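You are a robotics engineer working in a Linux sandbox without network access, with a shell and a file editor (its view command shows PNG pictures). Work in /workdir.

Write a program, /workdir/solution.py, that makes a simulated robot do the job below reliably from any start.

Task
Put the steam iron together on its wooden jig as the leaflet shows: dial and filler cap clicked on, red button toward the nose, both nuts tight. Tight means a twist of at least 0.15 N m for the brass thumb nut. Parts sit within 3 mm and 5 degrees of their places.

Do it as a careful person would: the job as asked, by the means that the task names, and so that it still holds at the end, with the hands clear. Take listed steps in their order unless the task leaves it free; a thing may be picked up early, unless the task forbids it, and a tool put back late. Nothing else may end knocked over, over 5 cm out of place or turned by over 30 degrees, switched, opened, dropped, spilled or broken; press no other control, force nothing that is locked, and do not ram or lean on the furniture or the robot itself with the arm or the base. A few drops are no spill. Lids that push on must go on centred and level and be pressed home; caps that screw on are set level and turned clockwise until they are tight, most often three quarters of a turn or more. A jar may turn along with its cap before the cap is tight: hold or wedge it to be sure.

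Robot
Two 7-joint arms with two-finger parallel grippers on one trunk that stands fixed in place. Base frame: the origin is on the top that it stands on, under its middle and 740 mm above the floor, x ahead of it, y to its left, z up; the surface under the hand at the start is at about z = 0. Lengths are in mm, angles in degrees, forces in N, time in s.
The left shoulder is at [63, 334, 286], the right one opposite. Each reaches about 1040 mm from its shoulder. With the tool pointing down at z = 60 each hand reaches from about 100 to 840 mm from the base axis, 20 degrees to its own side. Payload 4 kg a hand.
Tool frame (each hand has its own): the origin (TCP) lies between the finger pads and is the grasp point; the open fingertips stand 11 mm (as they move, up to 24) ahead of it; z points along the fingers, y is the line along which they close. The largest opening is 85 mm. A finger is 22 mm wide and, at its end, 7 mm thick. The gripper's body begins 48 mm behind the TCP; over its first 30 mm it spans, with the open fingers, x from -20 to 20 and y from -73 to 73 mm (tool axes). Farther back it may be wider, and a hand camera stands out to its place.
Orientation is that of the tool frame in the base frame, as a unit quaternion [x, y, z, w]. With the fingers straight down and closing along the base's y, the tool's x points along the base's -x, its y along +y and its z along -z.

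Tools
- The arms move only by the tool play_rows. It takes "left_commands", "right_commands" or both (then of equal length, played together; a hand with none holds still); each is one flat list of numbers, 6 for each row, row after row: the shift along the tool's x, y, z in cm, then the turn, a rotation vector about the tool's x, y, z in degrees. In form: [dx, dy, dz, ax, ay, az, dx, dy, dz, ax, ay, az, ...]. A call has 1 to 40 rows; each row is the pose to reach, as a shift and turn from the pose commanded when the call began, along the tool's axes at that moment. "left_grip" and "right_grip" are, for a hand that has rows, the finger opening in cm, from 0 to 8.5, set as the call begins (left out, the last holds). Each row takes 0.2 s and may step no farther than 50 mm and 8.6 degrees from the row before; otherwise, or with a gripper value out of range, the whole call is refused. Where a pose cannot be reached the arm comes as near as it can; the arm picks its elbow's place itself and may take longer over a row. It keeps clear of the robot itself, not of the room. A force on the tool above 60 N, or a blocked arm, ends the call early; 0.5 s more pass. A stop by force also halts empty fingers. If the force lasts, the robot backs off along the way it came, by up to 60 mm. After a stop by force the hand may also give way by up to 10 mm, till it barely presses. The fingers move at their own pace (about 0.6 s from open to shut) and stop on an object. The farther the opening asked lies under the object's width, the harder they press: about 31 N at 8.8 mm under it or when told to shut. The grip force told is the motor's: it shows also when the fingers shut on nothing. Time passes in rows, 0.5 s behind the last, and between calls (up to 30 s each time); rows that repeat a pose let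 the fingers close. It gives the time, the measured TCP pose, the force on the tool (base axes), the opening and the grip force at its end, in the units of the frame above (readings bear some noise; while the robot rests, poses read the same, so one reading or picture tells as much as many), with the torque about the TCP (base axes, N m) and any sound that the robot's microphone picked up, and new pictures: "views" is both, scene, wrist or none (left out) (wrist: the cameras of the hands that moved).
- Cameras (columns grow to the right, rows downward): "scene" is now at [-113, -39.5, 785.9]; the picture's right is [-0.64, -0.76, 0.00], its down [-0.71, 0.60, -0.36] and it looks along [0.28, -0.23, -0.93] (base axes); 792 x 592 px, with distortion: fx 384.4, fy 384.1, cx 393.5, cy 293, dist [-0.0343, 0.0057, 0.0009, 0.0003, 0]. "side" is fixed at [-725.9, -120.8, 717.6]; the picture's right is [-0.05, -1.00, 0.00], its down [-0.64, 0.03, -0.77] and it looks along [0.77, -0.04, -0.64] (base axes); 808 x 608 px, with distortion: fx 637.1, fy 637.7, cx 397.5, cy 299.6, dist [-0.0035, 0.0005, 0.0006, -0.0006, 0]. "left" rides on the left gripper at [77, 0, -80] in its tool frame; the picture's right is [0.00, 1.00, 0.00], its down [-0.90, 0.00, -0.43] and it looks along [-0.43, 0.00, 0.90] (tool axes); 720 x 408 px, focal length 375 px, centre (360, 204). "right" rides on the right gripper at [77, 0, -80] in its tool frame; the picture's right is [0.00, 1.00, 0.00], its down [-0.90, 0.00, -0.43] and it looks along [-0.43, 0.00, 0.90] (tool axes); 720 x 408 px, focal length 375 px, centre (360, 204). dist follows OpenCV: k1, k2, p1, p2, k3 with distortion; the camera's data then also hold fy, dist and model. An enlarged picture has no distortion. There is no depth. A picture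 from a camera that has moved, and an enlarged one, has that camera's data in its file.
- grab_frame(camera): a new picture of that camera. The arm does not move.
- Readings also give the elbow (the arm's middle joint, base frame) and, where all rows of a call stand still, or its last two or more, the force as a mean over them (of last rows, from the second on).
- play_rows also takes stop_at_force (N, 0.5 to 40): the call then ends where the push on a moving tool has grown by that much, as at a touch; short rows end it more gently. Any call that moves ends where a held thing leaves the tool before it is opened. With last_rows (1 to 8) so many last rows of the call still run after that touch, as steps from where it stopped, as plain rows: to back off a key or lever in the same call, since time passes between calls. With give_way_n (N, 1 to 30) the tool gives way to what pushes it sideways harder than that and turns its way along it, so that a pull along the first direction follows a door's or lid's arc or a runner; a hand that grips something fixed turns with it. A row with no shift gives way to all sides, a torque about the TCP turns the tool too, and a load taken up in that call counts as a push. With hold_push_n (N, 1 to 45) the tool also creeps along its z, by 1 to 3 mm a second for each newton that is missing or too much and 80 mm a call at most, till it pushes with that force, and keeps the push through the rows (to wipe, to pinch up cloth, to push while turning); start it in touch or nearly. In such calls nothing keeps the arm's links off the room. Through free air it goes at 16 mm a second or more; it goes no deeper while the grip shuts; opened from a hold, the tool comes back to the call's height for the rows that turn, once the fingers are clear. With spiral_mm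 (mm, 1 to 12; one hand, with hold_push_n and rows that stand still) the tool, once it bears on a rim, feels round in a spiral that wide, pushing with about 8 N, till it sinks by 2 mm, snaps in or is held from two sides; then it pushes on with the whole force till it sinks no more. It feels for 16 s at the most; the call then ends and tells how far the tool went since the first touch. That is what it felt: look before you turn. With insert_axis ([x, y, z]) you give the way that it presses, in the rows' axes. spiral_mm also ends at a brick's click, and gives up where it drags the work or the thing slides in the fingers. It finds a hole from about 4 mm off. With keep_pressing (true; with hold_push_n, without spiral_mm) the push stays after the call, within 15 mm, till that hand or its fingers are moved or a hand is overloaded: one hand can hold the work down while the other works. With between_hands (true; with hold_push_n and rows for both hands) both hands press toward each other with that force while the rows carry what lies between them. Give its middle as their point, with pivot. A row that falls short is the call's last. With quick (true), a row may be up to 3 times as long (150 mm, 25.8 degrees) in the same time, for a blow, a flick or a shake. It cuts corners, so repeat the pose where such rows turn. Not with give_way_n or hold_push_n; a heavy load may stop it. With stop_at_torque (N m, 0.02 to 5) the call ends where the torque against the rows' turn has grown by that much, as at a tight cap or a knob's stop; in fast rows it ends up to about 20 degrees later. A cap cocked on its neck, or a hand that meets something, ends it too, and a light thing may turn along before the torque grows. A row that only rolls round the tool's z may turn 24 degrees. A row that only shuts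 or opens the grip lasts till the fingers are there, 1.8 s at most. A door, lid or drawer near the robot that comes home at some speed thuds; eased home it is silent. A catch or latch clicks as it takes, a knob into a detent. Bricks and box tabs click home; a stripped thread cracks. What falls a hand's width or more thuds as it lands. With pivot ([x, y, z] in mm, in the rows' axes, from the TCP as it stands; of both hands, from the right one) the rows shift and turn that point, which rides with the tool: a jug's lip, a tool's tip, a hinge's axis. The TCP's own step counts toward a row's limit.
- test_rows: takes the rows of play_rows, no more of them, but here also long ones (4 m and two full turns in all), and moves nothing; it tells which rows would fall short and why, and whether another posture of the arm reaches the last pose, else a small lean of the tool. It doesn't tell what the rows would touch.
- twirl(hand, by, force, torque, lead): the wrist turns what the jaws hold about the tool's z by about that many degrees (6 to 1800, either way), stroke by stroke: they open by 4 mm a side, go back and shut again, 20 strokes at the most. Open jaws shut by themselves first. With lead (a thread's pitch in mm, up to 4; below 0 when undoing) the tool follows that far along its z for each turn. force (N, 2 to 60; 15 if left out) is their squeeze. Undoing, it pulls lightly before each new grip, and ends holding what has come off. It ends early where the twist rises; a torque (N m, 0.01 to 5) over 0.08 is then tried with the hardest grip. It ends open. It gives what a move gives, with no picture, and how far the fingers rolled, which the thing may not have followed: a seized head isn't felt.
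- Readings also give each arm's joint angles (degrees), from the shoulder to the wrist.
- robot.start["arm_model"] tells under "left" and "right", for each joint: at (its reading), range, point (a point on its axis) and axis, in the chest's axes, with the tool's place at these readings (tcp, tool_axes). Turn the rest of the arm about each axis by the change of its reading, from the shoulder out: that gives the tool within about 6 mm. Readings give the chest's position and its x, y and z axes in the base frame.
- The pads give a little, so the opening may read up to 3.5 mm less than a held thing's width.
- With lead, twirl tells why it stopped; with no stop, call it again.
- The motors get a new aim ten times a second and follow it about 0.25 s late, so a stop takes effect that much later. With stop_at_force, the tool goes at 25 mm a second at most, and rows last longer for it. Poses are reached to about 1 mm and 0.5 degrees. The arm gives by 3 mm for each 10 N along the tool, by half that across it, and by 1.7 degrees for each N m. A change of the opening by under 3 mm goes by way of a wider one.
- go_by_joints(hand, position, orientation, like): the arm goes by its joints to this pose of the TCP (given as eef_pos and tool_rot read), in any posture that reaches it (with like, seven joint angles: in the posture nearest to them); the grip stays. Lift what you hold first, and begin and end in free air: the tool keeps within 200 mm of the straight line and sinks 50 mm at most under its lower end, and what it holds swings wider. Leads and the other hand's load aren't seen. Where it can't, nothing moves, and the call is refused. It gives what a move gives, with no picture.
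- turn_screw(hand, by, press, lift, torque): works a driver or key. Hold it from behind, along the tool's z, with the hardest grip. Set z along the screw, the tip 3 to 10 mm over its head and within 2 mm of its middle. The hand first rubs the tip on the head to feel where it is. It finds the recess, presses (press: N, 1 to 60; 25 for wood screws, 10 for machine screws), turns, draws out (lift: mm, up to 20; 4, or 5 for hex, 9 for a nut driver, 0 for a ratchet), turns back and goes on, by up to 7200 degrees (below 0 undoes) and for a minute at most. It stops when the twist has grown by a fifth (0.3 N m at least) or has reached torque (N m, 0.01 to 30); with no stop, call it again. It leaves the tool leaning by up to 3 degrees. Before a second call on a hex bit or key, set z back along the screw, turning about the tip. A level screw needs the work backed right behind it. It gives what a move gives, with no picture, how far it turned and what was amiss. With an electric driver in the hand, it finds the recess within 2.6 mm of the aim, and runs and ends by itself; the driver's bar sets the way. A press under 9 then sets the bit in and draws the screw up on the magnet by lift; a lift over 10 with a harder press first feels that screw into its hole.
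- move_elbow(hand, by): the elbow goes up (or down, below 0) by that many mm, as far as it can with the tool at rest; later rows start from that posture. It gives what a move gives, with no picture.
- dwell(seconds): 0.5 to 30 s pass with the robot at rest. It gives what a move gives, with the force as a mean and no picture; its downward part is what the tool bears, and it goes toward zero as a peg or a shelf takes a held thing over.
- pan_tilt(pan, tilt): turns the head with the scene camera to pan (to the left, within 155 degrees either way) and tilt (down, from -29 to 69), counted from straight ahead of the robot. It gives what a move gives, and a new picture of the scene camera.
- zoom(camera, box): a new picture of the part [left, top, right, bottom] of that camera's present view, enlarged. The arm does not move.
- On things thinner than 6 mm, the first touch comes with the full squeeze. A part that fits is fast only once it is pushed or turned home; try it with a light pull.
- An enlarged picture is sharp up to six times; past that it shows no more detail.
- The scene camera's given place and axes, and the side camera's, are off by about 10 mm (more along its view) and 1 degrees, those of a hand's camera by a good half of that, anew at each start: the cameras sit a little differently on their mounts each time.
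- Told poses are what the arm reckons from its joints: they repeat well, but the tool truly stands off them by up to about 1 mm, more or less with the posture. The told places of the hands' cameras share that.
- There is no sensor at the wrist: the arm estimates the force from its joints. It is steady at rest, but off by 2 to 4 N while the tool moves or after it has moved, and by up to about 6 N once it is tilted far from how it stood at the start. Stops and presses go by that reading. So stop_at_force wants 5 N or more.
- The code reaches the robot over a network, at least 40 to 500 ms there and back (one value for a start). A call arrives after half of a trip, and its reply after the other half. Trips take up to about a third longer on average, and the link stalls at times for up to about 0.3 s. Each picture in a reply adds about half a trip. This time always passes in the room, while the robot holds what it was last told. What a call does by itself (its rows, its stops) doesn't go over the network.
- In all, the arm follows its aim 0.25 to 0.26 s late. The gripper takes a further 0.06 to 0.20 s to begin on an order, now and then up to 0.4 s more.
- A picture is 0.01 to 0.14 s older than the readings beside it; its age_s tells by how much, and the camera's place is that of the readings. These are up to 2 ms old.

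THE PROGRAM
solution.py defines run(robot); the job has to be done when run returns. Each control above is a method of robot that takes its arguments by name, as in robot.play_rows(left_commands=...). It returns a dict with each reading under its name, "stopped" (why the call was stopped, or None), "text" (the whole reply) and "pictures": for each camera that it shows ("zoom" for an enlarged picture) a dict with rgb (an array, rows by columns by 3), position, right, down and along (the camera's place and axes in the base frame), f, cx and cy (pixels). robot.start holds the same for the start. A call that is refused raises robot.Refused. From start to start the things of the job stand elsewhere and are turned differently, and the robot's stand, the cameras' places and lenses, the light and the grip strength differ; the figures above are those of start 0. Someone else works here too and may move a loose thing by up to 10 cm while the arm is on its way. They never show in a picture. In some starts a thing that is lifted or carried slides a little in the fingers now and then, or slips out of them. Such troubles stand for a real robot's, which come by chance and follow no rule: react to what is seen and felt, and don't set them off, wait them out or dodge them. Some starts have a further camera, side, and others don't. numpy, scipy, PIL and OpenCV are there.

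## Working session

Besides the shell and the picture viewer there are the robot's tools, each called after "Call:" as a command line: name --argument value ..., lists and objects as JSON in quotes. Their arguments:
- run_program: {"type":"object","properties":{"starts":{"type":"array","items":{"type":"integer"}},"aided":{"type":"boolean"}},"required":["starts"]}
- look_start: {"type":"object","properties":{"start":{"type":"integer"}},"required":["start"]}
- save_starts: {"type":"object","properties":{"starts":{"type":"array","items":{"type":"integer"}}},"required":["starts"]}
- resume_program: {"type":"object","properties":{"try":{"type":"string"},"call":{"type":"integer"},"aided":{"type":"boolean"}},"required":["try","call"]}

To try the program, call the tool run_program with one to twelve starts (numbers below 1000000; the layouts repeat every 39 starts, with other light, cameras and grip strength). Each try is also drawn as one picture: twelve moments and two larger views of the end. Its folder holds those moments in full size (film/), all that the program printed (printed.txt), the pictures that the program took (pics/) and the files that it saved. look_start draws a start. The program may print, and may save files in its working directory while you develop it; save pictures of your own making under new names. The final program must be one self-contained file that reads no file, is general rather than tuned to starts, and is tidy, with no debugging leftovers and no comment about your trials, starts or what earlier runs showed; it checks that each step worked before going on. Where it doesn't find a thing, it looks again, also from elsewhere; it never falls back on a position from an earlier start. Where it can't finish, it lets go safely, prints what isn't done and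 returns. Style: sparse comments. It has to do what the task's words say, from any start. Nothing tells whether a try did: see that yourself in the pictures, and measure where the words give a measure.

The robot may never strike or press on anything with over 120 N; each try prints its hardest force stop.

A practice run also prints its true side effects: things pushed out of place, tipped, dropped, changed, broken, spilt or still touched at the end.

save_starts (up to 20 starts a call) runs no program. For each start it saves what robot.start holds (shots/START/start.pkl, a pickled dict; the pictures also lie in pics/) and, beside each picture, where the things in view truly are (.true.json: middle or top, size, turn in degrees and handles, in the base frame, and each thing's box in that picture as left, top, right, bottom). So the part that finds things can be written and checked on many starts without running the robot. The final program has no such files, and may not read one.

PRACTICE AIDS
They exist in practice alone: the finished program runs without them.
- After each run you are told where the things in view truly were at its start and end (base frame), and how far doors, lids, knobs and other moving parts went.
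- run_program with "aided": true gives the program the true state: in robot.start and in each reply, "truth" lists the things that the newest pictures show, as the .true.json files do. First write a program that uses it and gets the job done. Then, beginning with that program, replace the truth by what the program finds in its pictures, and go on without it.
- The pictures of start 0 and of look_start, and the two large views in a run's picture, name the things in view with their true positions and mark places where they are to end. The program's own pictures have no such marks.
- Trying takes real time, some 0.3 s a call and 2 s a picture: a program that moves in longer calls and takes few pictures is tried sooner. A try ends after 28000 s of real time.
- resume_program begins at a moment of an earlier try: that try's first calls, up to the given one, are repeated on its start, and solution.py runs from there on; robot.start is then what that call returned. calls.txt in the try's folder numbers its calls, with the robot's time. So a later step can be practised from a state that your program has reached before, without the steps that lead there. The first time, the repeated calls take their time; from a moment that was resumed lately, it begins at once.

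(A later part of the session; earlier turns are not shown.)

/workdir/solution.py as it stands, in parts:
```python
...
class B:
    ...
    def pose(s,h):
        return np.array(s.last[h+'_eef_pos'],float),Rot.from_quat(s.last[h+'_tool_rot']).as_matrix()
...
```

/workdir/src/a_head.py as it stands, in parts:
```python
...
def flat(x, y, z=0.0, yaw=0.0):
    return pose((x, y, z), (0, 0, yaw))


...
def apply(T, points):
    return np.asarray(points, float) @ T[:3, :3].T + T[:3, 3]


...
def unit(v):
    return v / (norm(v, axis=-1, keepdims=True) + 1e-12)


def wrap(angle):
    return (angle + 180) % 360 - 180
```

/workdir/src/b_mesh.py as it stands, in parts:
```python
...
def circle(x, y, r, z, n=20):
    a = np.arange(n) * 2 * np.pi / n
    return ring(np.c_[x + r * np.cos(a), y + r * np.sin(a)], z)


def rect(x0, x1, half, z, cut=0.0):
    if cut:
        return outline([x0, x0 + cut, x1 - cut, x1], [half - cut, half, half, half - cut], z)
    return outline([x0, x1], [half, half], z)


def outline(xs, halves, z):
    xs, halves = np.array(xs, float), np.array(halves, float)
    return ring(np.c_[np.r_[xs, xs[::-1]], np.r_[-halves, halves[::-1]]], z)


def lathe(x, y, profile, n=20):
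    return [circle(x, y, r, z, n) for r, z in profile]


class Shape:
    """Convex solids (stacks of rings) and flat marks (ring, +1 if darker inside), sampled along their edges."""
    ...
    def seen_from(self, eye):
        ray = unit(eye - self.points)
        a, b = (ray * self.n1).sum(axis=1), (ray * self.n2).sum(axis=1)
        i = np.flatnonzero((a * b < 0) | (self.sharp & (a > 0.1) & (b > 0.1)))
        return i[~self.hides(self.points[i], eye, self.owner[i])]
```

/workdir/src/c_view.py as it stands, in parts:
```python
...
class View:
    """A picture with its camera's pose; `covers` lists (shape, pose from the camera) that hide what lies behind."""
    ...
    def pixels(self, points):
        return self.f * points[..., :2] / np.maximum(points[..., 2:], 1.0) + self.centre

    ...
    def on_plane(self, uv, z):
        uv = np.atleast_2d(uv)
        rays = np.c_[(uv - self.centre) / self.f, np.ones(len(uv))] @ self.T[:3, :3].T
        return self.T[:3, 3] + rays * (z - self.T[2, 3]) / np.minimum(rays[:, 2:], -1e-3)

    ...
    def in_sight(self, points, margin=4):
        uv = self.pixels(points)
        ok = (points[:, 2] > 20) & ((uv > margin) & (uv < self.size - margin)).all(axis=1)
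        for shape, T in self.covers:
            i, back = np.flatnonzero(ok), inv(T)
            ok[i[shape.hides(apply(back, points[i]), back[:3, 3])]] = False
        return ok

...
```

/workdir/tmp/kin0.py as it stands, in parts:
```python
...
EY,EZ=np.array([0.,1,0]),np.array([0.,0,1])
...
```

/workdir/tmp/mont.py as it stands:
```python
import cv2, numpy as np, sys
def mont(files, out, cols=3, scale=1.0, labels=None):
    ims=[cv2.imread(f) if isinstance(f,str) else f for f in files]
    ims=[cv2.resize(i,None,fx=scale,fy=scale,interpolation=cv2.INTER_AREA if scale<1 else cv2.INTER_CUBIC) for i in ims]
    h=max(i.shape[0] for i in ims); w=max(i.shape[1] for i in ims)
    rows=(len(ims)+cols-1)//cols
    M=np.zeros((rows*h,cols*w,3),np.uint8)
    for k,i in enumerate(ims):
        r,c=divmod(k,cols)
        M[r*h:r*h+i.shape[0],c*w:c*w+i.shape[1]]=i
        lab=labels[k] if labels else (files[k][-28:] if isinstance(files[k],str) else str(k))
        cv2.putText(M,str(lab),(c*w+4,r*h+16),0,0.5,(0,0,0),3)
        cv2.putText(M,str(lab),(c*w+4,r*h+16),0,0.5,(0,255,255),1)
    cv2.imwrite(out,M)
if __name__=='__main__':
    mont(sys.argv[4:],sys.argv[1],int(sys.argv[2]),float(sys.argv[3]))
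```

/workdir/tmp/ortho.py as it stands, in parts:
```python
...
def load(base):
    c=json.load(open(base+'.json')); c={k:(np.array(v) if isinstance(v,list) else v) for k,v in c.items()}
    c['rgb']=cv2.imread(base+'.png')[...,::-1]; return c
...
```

View /workdir/tmp/m1.png

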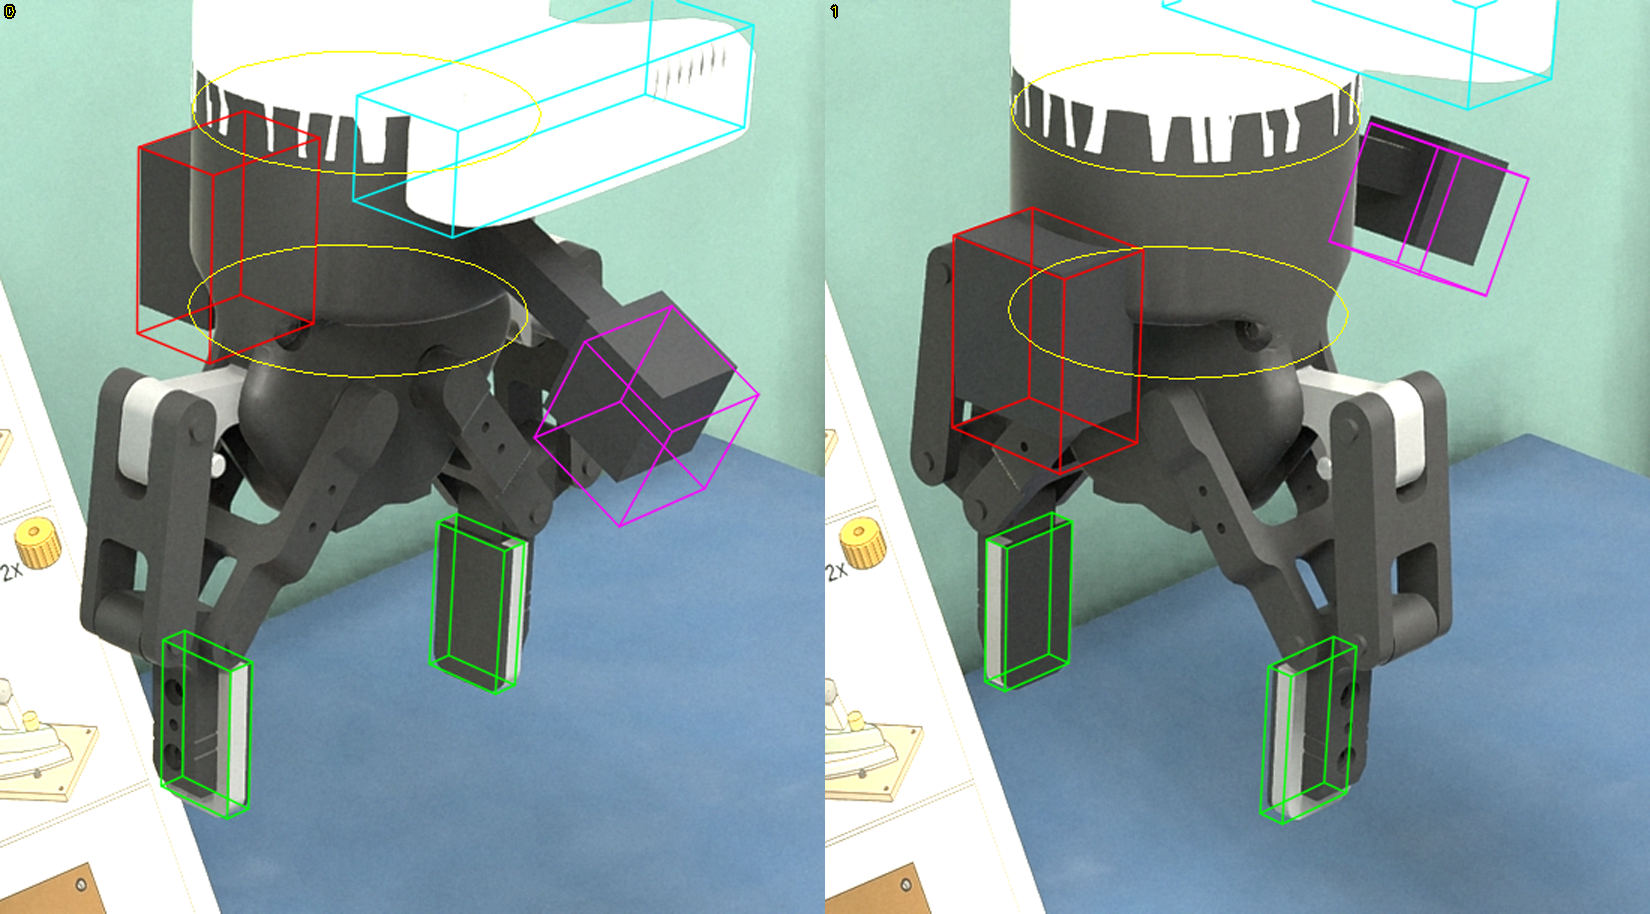

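```bash
cd /workdir
cat > tmp/col.py <<'E'
exec(open('/workdir/tmp/dev.py').read())
import glob
def truth(i):
    T={}
    for f in glob.glob(f'/workdir/shots/{i}/pics/*.true.json'):
        for t in json.load(open(f))['things']: T[(t['name'],tuple(t['centre']))]=t
    return list(T.values())
def start(i): return pickle.load(open(f'/workdir/shots/{i}/start.pkl','rb'))
E
cat > tmp/tab.py <<'E'
exec(open('/workdir/tmp/col.py').read())
ims=[]
for i in range(39):
    s=start(i); v=View(s['pictures']['scene']); L=np.log(v.soft+4)
    u=L[...,2]-L[...,0]; w=L[...,1]-(L[...,0]+L[...,2])/2
    m=(u>np.percentile(u,95)-.2)&(L[...,2]>L[...,1]); ref=np.median(v.soft[m],0)
    N=L-np.log(ref+4); u=N[...,2]-N[...,0]; w=N[...,1]-(N[...,0]+N[...,2])/2
    m=((abs(u)<.2)&(abs(w)<.08)).astype(np.uint8); m=cv2.morphologyEx(m,cv2.MORPH_OPEN,np.ones((5,5)))
    n,lab,st,_=cv2.connectedComponentsWithStats(m); m=np.isin(lab,[k for k in range(1,n) if st[k,4]>1500])
    P=v.on_plane(np.argwhere(m)[:,::-1],0)[:,:2].astype(np.float32); r=cv2.minAreaRect(P)
    lf=[t for t in truth(i) if t['name']=='leaflet'][0]
    F=flat(*lf['centre'][:2],0,lf['yaw']); c=apply(inv(F),np.c_[cv2.boxPoints(r),np.zeros(4)])
    print(i,ref.round(),np.round(r[0]),np.round(r[1]),round(r[2],1),'in leaflet frame x',c[:,0].min().round(),c[:,0].max().round(),'y',c[:,1].min().round(),c[:,1].max().round(),lf['yaw'])
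    if i in (0,1,10,11,17,22,27,35,36):
        im=np.clip(v.soft/ref*[75,100,135],0,255).astype(np.uint8)[...,::-1].copy(); 
        cs,_=cv2.findContours(m.astype(np.uint8),cv2.RETR_LIST,1); cv2.drawContours(im,cs,-1,(0,0,255),1); ims.append(im)
mont(ims,'/workdir/tmp/m1.png',3,.75)
E
python3 tmp/tab.py
```

```text
0 [105. 129. 153.] [  47. -208.] [1403.  856.] 45.5 in leaflet frame x -764.0 646.0 y -711.0 156.0 -135.0
1 [ 78.  92. 106.] [552.  39.] [ 866. 1582.] 89.9 in leaflet frame x -778.0 818.0 y -689.0 202.0 -1.0
2 [ 80.  91. 101.] [ 366. -233.] [1392.  854.] 89.2 in leaflet frame x -704.0 700.0 y -685.0 189.0 -90.0
3 [ 78.  92. 109.] [363. 257.] [1392.  847.] 89.6 in leaflet frame x -817.0 624.0 y -704.0 225.0 -87.0
4 [ 89. 110. 131.] [318. -92.] [1395.  851.] 89.3 in leaflet frame x -713.0 701.0 y -733.0 149.0 -92.0
5 [ 95. 110. 127.] [612.   6.] [ 873. 1435.] 88.6 in leaflet frame x -738.0 749.0 y -781.0 181.0 -5.0
6 [ 91. 111. 131.] [ 395. -222.] [ 870. 1425.] 0.5 in leaflet frame x -746.0 686.0 y -705.0 177.0 -89.0
7 [ 90. 109. 133.] [ 339. -267.] [1415.  863.] 89.9 in leaflet frame x -710.0 722.0 y -706.0 185.0 -89.0
8 [ 87. 105. 127.] [352.  28.] [ 855. 1400.] 0.5 in leaflet frame x -781.0 694.0 y -781.0 204.0 -84.0
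9 [ 77. 102. 129.] [ 372. -175.] [1413.  857.] 88.8 in leaflet frame x -642.0 784.0 y -724.0 153.0 -92.0
10 [69. 85. 98.] [377. 245.] [1404.  859.] 89.2 in leaflet frame x -752.0 655.0 y -680.0 184.0 -91.0
11 [ 71.  93. 113.] [559.  28.] [ 874. 1628.] 88.8 in leaflet frame x -847.0 799.0 y -747.0 162.0 0.0
12 [ 87. 108. 137.] [545.   0.] [ 872. 1452.] 88.3 in leaflet frame x -775.0 696.0 y -732.0 173.0 -3.0
13 [103. 123. 146.] [ 369. -255.] [1390.  843.] 89.5 in leaflet frame x -712.0 699.0 y -730.0 149.0 -89.0
14 [ 78.  95. 109.] [ 396. -268.] [ 892. 1454.] 0.2 in leaflet frame x -606.0 868.0 y -702.0 222.0 -91.0
15 [72. 87. 98.] [587.   3.] [ 847. 1379.] 88.1 in leaflet frame x -719.0 727.0 y -793.0 170.0 3.0
16 [ 80.  92. 104.] [ 357. -257.] [1400.  851.] 89.0 in leaflet frame x -681.0 719.0 y -712.0 140.0 -91.0
17 [109. 123. 139.] [360. 267.] [ 849. 1399.] 0.3 in leaflet frame x -769.0 668.0 y -755.0 160.0 -87.0
18 [ 93. 108. 126.] [ 321. -224.] [ 872. 1428.] 0.3 in leaflet frame x -712.0 720.0 y -736.0 145.0 -90.0
19 [ 72.  87. 103.] [ 327. -302.] [ 865. 1414.] 0.1 in leaflet frame x -715.0 727.0 y -731.0 181.0 -88.0
20 [ 84. 100. 120.] [ 352. -270.] [1395.  848.] 88.6 in leaflet frame x -798.0 606.0 y -727.0 136.0 -92.0
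21 [ 88. 104. 117.] [599.  28.] [1384.  847.] 0.5 in leaflet frame x -663.0 784.0 y -736.0 217.0 -4.0
22 [ 73.  86. 108.] [ 367. -176.] [1405.  860.] 89.9 in leaflet frame x -701.0 823.0 y -785.0 287.0 -81.0
23 [ 81.  98. 113.] [580.  18.] [ 856. 1381.] 90.0 in leaflet frame x -774.0 622.0 y -732.0 149.0 1.0
24 [ 82.  97. 110.] [489.  18.] [ 861. 1405.] 89.8 in leaflet frame x -790.0 655.0 y -764.0 165.0 -3.0
25 [ 86. 110. 135.] [390. 275.] [1414.  863.] 89.9 in leaflet frame x -814.0 668.0 y -753.0 227.0 -95.0
26 [ 71.  86. 107.] [618.  41.] [1446.  873.] 1.5 in leaflet frame x -768.0 779.0 y -792.0 262.0 -6.0
27 [ 98. 110. 127.] [368. -46.] [1386.  845.] 89.1 in leaflet frame x -708.0 733.0 y -747.0 190.0 -87.0
28 [ 85.  96. 111.] [ 394. -268.] [ 875. 1424.] 0.3 in leaflet frame x -742.0 736.0 y -751.0 213.0 -86.0
29 [ 94. 116. 138.] [ 351. -135.] [ 849. 1405.] 0.4 in leaflet frame x -756.0 670.0 y -727.0 156.0 -91.0
30 [ 78.  98. 119.] [610.   9.] [ 859. 1414.] 89.5 in leaflet frame x -694.0 796.0 y -800.0 190.0 5.0
31 [ 90. 115. 143.] [591.  23.] [1406.  868.] 0.1 in leaflet frame x -788.0 702.0 y -777.0 235.0 -6.0
32 [ 80.  95. 107.] [ 365. -264.] [1412.  857.] 89.5 in leaflet frame x -771.0 728.0 y -791.0 220.0 -84.0
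33 [ 84. 103. 121.] [619.  33.] [1429.  865.] 1.8 in leaflet frame x -720.0 736.0 y -737.0 173.0 0.0
34 [ 85. 107. 131.] [ 349. -254.] [ 852. 1410.] 0.5 in leaflet frame x -764.0 709.0 y -784.0 175.0 -85.0
35 [ 73.  87. 100.] [494.   9.] [1385.  847.] 1.0 in leaflet frame x -666.0 775.0 y -766.0 176.0 -3.0
36 [ 93. 115. 133.] [458.  17.] [1388.  864.] 0.8 in leaflet frame x -824.0 618.0 y -769.0 186.0 -3.0
37 [ 74.  88. 101.] [373. 179.] [1401.  857.] 89.9 in leaflet frame x -718.0 712.0 y -743.0 161.0 -92.0
38 [ 86. 102. 118.] [292. -95.] [1428.  864.] 89.6 in leaflet frame x -633.0 831.0 y -787.0 137.0 -88.0
```

View /workdir/tmp/m1.png

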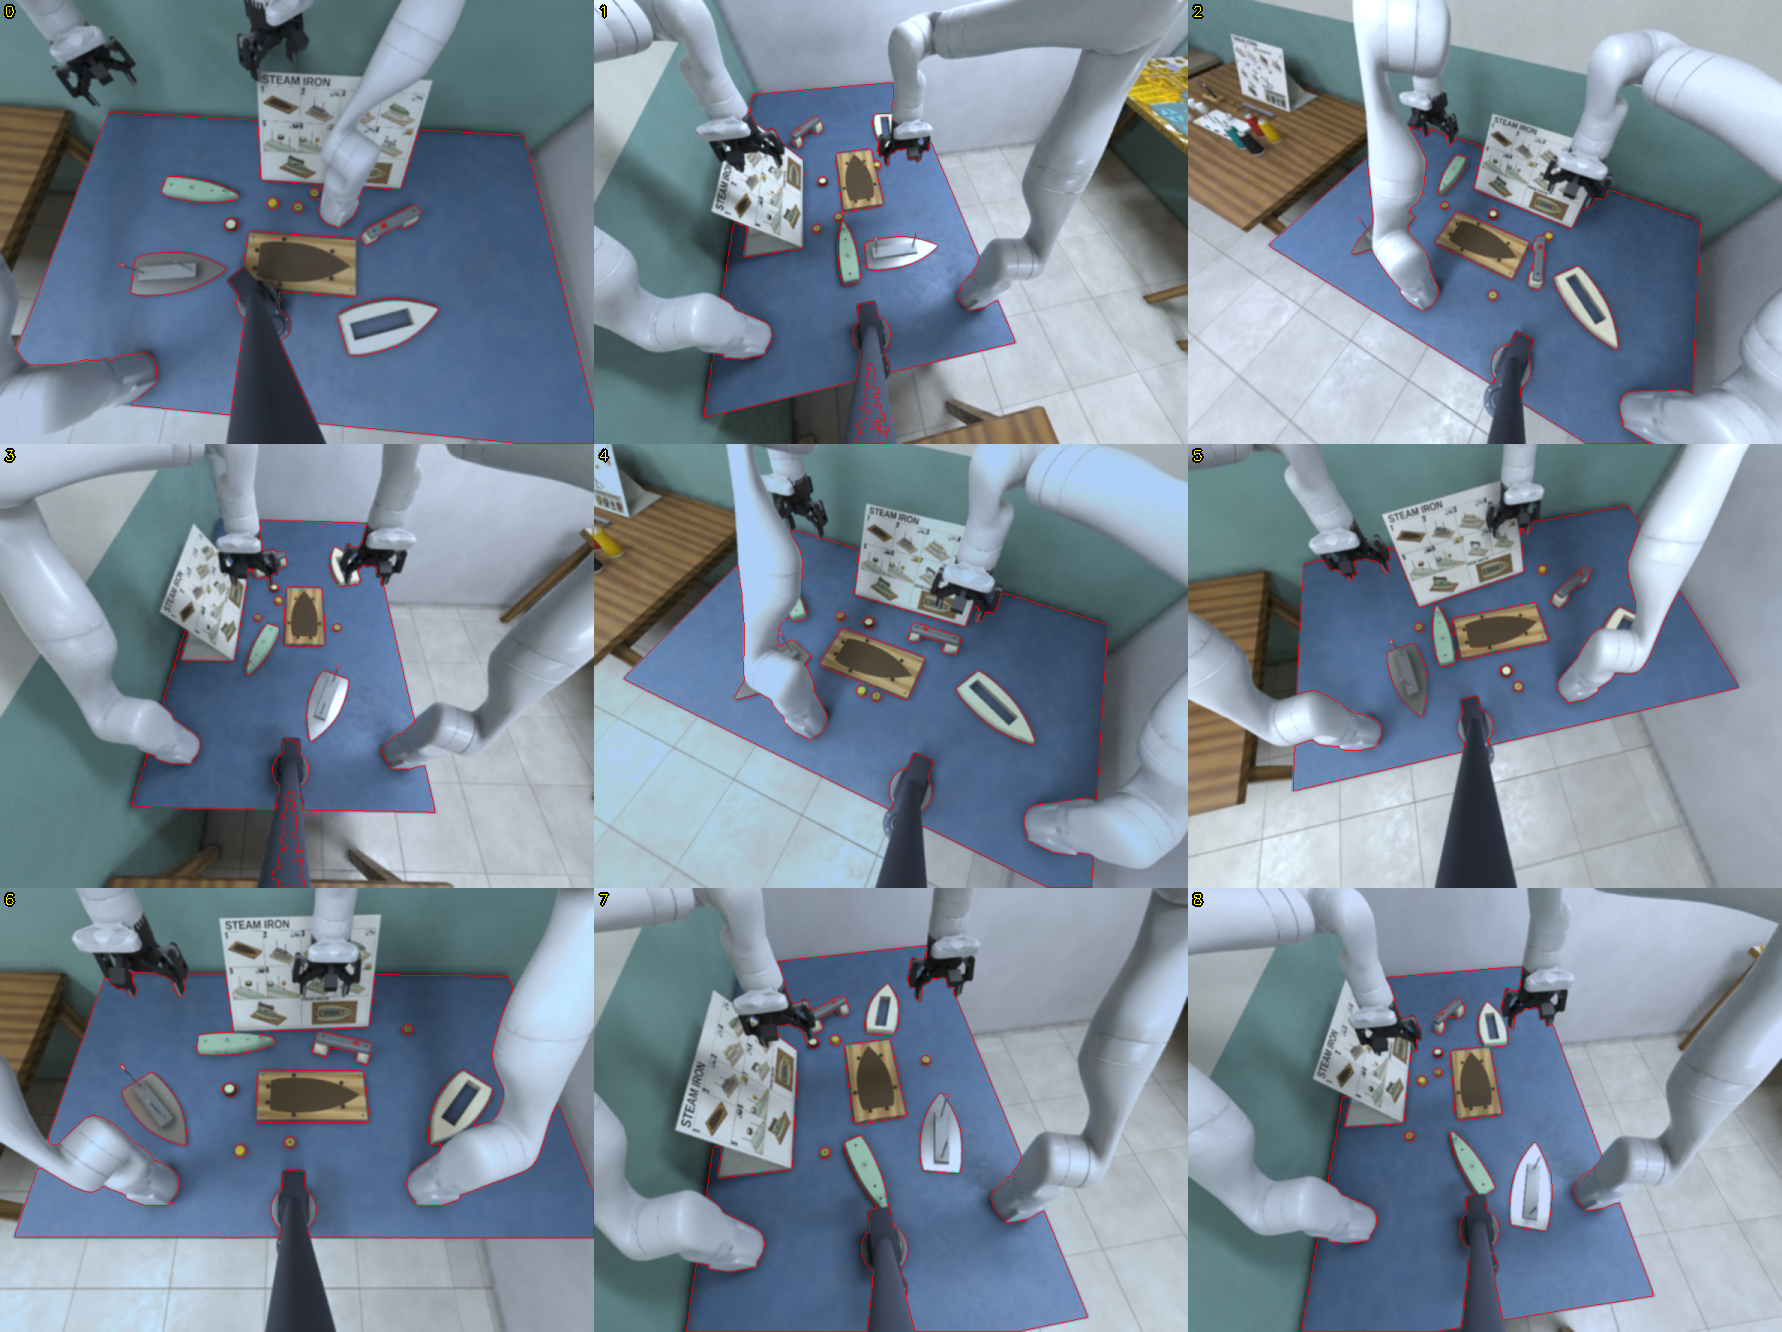

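```bash
cd /workdir; cat > src/b_parts.py <<'E'

# The iron's frame: x toward the nose, z up from the sole's underside. Each part's own frame has its foot at z = 0.
STATIONS = np.array([0, 17, 37, 61, 90, 120, 147.5, 173, 195, 215, 232, 250]) / 250
BEAM = np.array([45.9, 50.9, 53.7, 55, 54.9, 52.9, 48.25, 40.7, 31.8, 22.1, 12.5, 1]) / 55
JIG_TOP, STUDS, STUD_TOP = 12.0, (-90.0, 35.0), 134.0
COARSE = [0, 3, 6, 11]


def boat(x0, x1, half, z, pick=slice(None)):
    return outline(x0 + STATIONS[pick] * (x1 - x0), BEAM[pick] * half, z)


def box(x0, x1, half, z0, z1):
    return [rect(x0, x1, half, z0), rect(x0, x1, half, z1)]


def leg(foot, head):
    x0, x1, half = head
    return [rect(*foot, 1.5, 2), rect(*head, 36.5, 2), rect(x0 + 2, x1 - 2, half - 2, 41, 2)]


BOARD = [rect(-160, 140, 75, 0, 1), rect(-160, 140, 75, 10.8, 1), rect(-158.8, 138.8, 73.8, JIG_TOP, 0.5)]
PEGS = [lathe(x, side * y, [(5.9, JIG_TOP), (5.9, 15.5), (4.3, 18.2)], 12)
        for x, y in ((-132.1, 25), (-60.1, 62.3), (75.2, 37.3)) for side in (1, -1)]
SCREWS = [(circle(x, y, 3.9, 12.5, 10), 0) for x in (-148, 128) for y in (63, -63)]
RODS = [lathe(x, 0, [(2.45, 22), (2.45, STUD_TOP - 2), (1.45, STUD_TOP)], 12) for x in STUDS]
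SHAPES = {
    "jig": Shape([BOARD] + PEGS, [(boat(-125, 125, 55, 12.1), 1)] + SCREWS),
    "plate": Shape([[boat(-122.4, 122.4, 53.5, 0), boat(-125, 125, 55, 6)],
                    box(-105, 50, 20, 6, 18) + [rect(-103, 48, 18, 22)]] + RODS),
    "shield": Shape([[boat(-125, 125, 55, 0), boat(-125, 125, 55, 11.7), boat(-121.7, 120.8, 51.4, 18)]],
                    [(rect(-105.6, 50.6, 20.55, 18), 0)]),
    "tank": Shape([[boat(-113, 112, 29.4, 0), boat(-113, 112, 29.4, 22), boat(-110, 107.5, 26.05, 28)],
                   lathe(72, 0, [(7.5, 28), (7.5, 32.6), (4, 35)]), lathe(-28, 0, [(4, 28), (4, 35), (2.2, 37)])],
                  [(circle(x, 0, 3.15, 28), 1) for x in STUDS] + [(circle(72, 0, 3.4, 35.1), 1)], 2.5),
    "handle": Shape([[rect(-78.4, 75.5, 9.9, 41, 2), rect(-81, 78, 14.9, 45.7, 5), rect(-81, 78, 14.9, 60.3, 5),
                      rect(-78.4, 75.5, 9.9, 65, 2)],
                     leg((-83.3, -41.2, 18.8), (-80.7, -47, 19.1)), leg((47.5, 81, 13.6), (50, 76, 14))],
                    [(circle(x, 0, 3.15, 65), 1) for x in (-62.5, 62.5)] + [(rect(25.5, 41.5, 7, 65.8), 0)], 2),
    "dial": Shape([lathe(0, 0, [(19.4, 0), (19.4, 7), (19, 13), (18.4, 15), (16.5, 16)], 36)],
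                  [(circle(0, 0, 13, 16.1, 60), -1)], 1.5),
    "cap": Shape([lathe(0, 0, [(12, 0), (12, 14), (11.4, 15.4), (10, 16)], 48)], (), 1.5),
    "nut": Shape([lathe(0, 0, [(11.4, 0), (11.4, 12.5), (11.1, 13)], 48)], [(circle(0, 0, 2.85, 13, 30), 1)], 1.5),
    "leaflet": Shape([[outline([-210, 210], [96, 96], 0), outline([-210, 210], [2, 2], 265) + [0, 40, 0]]], (), 12),
}
HULLS = {
    "jig": Shape([box(-160, 140, 75, 0, 18)], (), 10),
    "plate": Shape([[boat(-125, 130, 57, z, COARSE) for z in (0, 6)], box(-105, 50, 20, 6, 22)]
                   + [box(x - 2.5, x + 2.5, 2.5, 22, STUD_TOP) for x in STUDS], (), 20),
    "shield": Shape([[boat(-125, 130, 57, z, COARSE) for z in (0, 18)]], (), 20),
    "tank": Shape([[boat(-113, 117, 31, z, COARSE) for z in (0, 30)]], (), 20),
    "handle": Shape([box(-83, 81, 19, 0, 66)], (), 20),
    "dial": Shape([lathe(0, 0, [(21, 0), (21, 16)], 8)], (), 20),
    "cap": Shape([lathe(0, 0, [(13, 0), (13, 16)], 8)], (), 20),
    "nut": Shape([lathe(0, 0, [(13, 0), (13, 13)], 8)], (), 20),
    "leaflet": SHAPES["leaflet"],
}
SEATS = {"plate": flat(0, 0, 0), "shield": flat(0, 0, 6), "tank": flat(0, 0, 24), "dial": flat(-28, 0, 52),
         "cap": flat(72, 0, 52), "handle": flat(-27.5, 0, 52), "nut 1": flat(STUDS[0], 0, 117),
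         "nut 2": flat(STUDS[1], 0, 117)}
ROUND = ("dial", "cap", "nut")


def kind_of(name):
    return name.split()[0]


# ---------------------------------------------------------------- the robot's body

MOUNT = pose((77, 0, -80), (0, -25.5, 0)) @ pose(turn=(0, 0, 90))


def fingertip(opening):
    """How far the fingertips stand ahead of the TCP: they swing forward as they shut."""
    return np.sqrt(57.15 ** 2 - (opening / 2 - 5.15) ** 2) - 32.26


def fingers(opening):
    """The fingers as solids in the tool's frame, a little too large, to mask them in the hand's pictures."""
    tip, y = fingertip(opening), opening / 2
    solids = []
    for side in (1, -1):
        solids.append([r + [0, side * (y + 7), 0] for r in box(-13.5, 13.5, 9.5, tip - 40, tip + 2.5)])
        solids.append([r + [0, side * (y + 14), 0] for r in box(-22, 22, 22, tip - 75, tip - 33)])
    return Shape(solids, (), 100)


def hand_balls(opening):
    """Rows of x, y, z, radius that fill the hand, in the tool's frame."""
    tip, y = fingertip(opening), opening / 2
    balls = [(0, 0, -z, 40) for z in (100, 130, 160)] + [(0, 0, -z, 47) for z in (200, 240, 275)]
    balls += [(85, 0, -100, 23), (55, 0, -113, 11), (55, 0, -155, 22)]
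    for s in (1, -1):
        balls += [(x, s * (y + 4), tip - 4, 4) for x in (-7, 7)]
        balls += [(x, s * (y + 6.5), tip - z, 7) for x in (-4, 4) for z in (13, 23, 33)]
        balls += [(x, s * b, z, 12) for x in (-9, 9) for b, z in ((y + 18, tip - 47), (y / 2 + 38, -58), (55, -80))]
        balls += [(0, s * 18, -72, 25), (-42, s * 7, -96, 16), (-42, s * 7, -112, 16), (55, s * 32, -155, 22)]
    return np.array(balls, float)


def capsule(a, b, radius, n):
    return np.c_[np.linspace(a, b, n), np.full(n, radius)]


MAST = np.r_[capsule((0, 0, 10), (0, 0, 100), 58, 4), capsule((-60, 0, 170), (30, 0, 170), 42, 4),
             capsule((-20, 0, 170), (-157, 0, 720), 36, 18)]

E
cat > src/d_arm.py <<'E'

def spin(axis, angles):
    K = np.cross(np.eye(3), axis)
    s, c = np.sin(angles)[:, None, None], np.cos(angles)[:, None, None]
    return np.eye(3) + s * K + (1 - c) * (K @ K)


class Arm:
    """Kinematics of one arm, for many postures at once."""

    def __init__(self, model, chest):
        self.at, self.limits = np.array(model["at"]), np.array(model["range"])
        self.axes, self.points = unit(np.array(model["axis"])), np.array(model["point"]) + chest
        self.tool = pose(np.array(model["tcp"]) + chest)
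        self.tool[:3, :3] = Rotation.from_matrix(np.array(model["tool_axes"]).T).as_matrix()
        (points,), (axes,), (self.upright,) = self.forward(np.zeros(7))
        self.signs = np.sign([axes[i, 1 if i % 2 else 2] for i in range(7)])
        self.shoulder = np.r_[points[0, :2], points[1, 2]]
        self.lengths = np.diff([*points[[1, 3, 5], 2], self.upright[2, 3]])
        self.stand = capsule(self.shoulder * [1, 1, 0], self.shoulder, 56, 8)

    def forward(self, Q):
        turned = np.radians(np.atleast_2d(Q) - self.at)
        T = np.tile(np.eye(4), (len(turned), 1, 1))
        points, axes = [], []
        for i in range(7):
            points.append(T[:, :3, :3] @ self.points[i] + T[:, :3, 3])
            axes.append(T[:, :3, :3] @ self.axes[i])
            T[:, :3, :3] = T[:, :3, :3] @ spin(self.axes[i], turned[:, i])
            T[:, :3, 3] = points[-1] - T[:, :3, :3] @ self.points[i]
        return np.stack(points, axis=1), np.stack(axes, axis=1), T @ self.tool

    def tool_at(self, q):
        return self.forward(q)[2][0]

    def links(self, Q):
        """Balls along the upper arm and the forearm, and the tool's poses."""
        points, _, tools = self.forward(Q)
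        share = np.linspace(0, 1, 9)[1:, None]
        centres = np.concatenate([points[:, None, i] * (1 - share) + points[:, None, i + 2] * share for i in (1, 3)], 1)
        return np.concatenate([centres, np.full((*centres.shape[:2], 1), 52.0)], axis=2), tools

    def solve(self, tools, swivel):
        """Joint angles for tool poses, the elbow swung by `swivel` from its highest place; and which ones hold."""
        a, b, c = self.lengths
        line = tools[:, :3, 3] - c * tools[:, :3, 2] - self.shoulder
        u, d = unit(line), np.clip(norm(line, axis=1), a - b + 20, a + b - 1)
        up = unit(EZ - u * u[:, 2:])
        swivel = np.radians(swivel)[:, None]
        out = up * np.cos(swivel) + np.cross(u, up) * np.sin(swivel)
        rise = np.arccos((a * a + d * d - b * b) / (2 * a * d))[:, None]
        z, y = u * np.cos(rise) + out * np.sin(rise), np.cross(out, u)
        upper = np.stack([np.cross(y, z), y, z], axis=2)
        bend = np.pi - np.arccos((a * a + b * b - d * d) / (2 * a * b))

        def zyz(M):
            return np.c_[np.arctan2(M[:, 1, 2], M[:, 0, 2]), np.arccos(np.clip(M[:, 2, 2], -1, 1)),
                         np.arctan2(M[:, 2, 1], -M[:, 2, 0])]

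        first = zyz(upper)
        back = np.abs(first[:, 2]) > np.pi / 2
        first[back] = first[back] * [1, -1, 1] + [np.pi, 0, np.pi]
        last = zyz((upper @ spin(EY, bend)).transpose(0, 2, 1) @ tools[:, :3, :3] @ self.upright[:3, :3].T)
        return self.reach(wrap(np.degrees(np.c_[first, bend, last]) * self.signs), tools)

    def reach(self, Q, tools, rounds=5):
        """From postures Q to the tool poses by least joint motion."""
        for k in range(rounds + 1):
            points, axes, now = self.forward(Q)
            turn = Rotation.from_matrix(tools[:, :3, :3] @ now[:, :3, :3].transpose(0, 2, 1)).as_rotvec()
            miss = np.c_[tools[:, :3, 3] - now[:, :3, 3], 300 * turn]
            if k < rounds:
                J = np.concatenate([np.cross(axes, now[:, None, :3, 3] - points), 300 * axes], axis=2)
                step = J @ np.linalg.solve(J.transpose(0, 2, 1) @ J + 100 * np.eye(6), miss[:, :, None])
                Q = Q + np.degrees(step[:, :, 0]).clip(-15, 15)
        return Q, (norm(miss, axis=1) < 1) & (self.slack(Q) > 0)

    def slack(self, Q):
        """Degrees to the nearest joint limit, less what is kept in reserve."""
        reserve = np.array([[4, 3, 4, 12, 4, 3, 5], [4, 3, 4, 2.5, 4, 3, 5]])
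        return np.minimum(Q - self.limits[:, 0] - reserve[0], self.limits[:, 1] - reserve[1] - Q).min(axis=-1)

E
cat > tmp/dev2.py <<'E'
import pickle,sys,json,os,glob,time
sys.path.insert(0,'/workdir/tmp')
from mont import mont
for f in sorted(glob.glob('/workdir/src/*.py')): exec(compile(open(f).read(),f,'exec'))
np.set_printoptions(precision=2,suppress=True,linewidth=170)
def draw(view,shape,T,img=None,col=(255,0,255),s=1):
    if img is None: img=cv2.resize(view.rgb[...,::-1],None,fx=s,fy=s,interpolation=cv2.INTER_CUBIC)
    i=shape.seen_from(inv(T)[:3,3]); P=apply(T,shape.points[i]); ok=view.in_sight(P)
    for u in (view.pixels(P[ok])+.5)*s-.5: cv2.circle(img,(int(u[0]*16),int(u[1]*16)),12,col,-1,cv2.LINE_AA,4)
    return img
def truth(i):
    T={}
    for f in glob.glob(f'/workdir/shots/{i}/pics/*.true.json'):
        for t in json.load(open(f))['things']: T[(t['name'],tuple(t['centre']))]=t
    return list(T.values())
def start(i): return pickle.load(open(f'/workdir/shots/{i}/start.pkl','rb'))
def load(base):
    base=base.replace('.png','')
    c=json.load(open(base+'.json')); c={k:(np.array(v) if isinstance(v,list) else v) for k,v in c.items()}
    c['rgb']=cv2.imread(base+'.png')[...,::-1]; return c
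E
python3 - <<'E'
exec(open('/workdir/tmp/dev2.py').read())
print(MOUNT)
ims=[]
for i in (0,12,4):
    s=start(i)
    for cam in ('side','scene'):
        v=View(s['pictures'][cam]); img=v.rgb[...,::-1].copy(); B=[MAST]
        for h in HANDS:
            a=Arm(s['arm_model'][h],np.array(s['chest position'])); L,T=a.links(np.array(s[h+'_joint angles'])); hb=hand_balls(85)
            B+=[a.stand,L[0],np.c_[apply(T[0],hb[:,:3]),hb[:,3]]]
        B=np.concatenate(B); P=apply(inv(v.T),B[:,:3]); m=np.zeros(img.shape[:2],np.uint8)
        for p,r in zip(P,B[:,3]):
            if p[2]>60: cv2.circle(m,tuple(np.int32(v.pixels(p))),int(v.f*r/p[2]),1,-1)
        cv2.drawContours(img,cv2.findContours(m,cv2.RETR_LIST,1)[0],-1,(0,0,255),1)
        lf=[t for t in truth(i) if t['name']=='leaflet'][0]
        draw(v,SHAPES['leaflet'],inv(v.T)@flat(*lf['centre'][:2],0,lf['yaw']),img)
        ims.append(img)
mont([ims[k] for k in (0,2,4,1,3,5)],'tmp/m1.png',3,.8)
E
```

```text
[[  0.    -0.9   -0.43  77.  ]
 [  1.     0.     0.     0.  ]
 [  0.    -0.43   0.9  -80.  ]
 [  0.     0.     0.     1.  ]]
```

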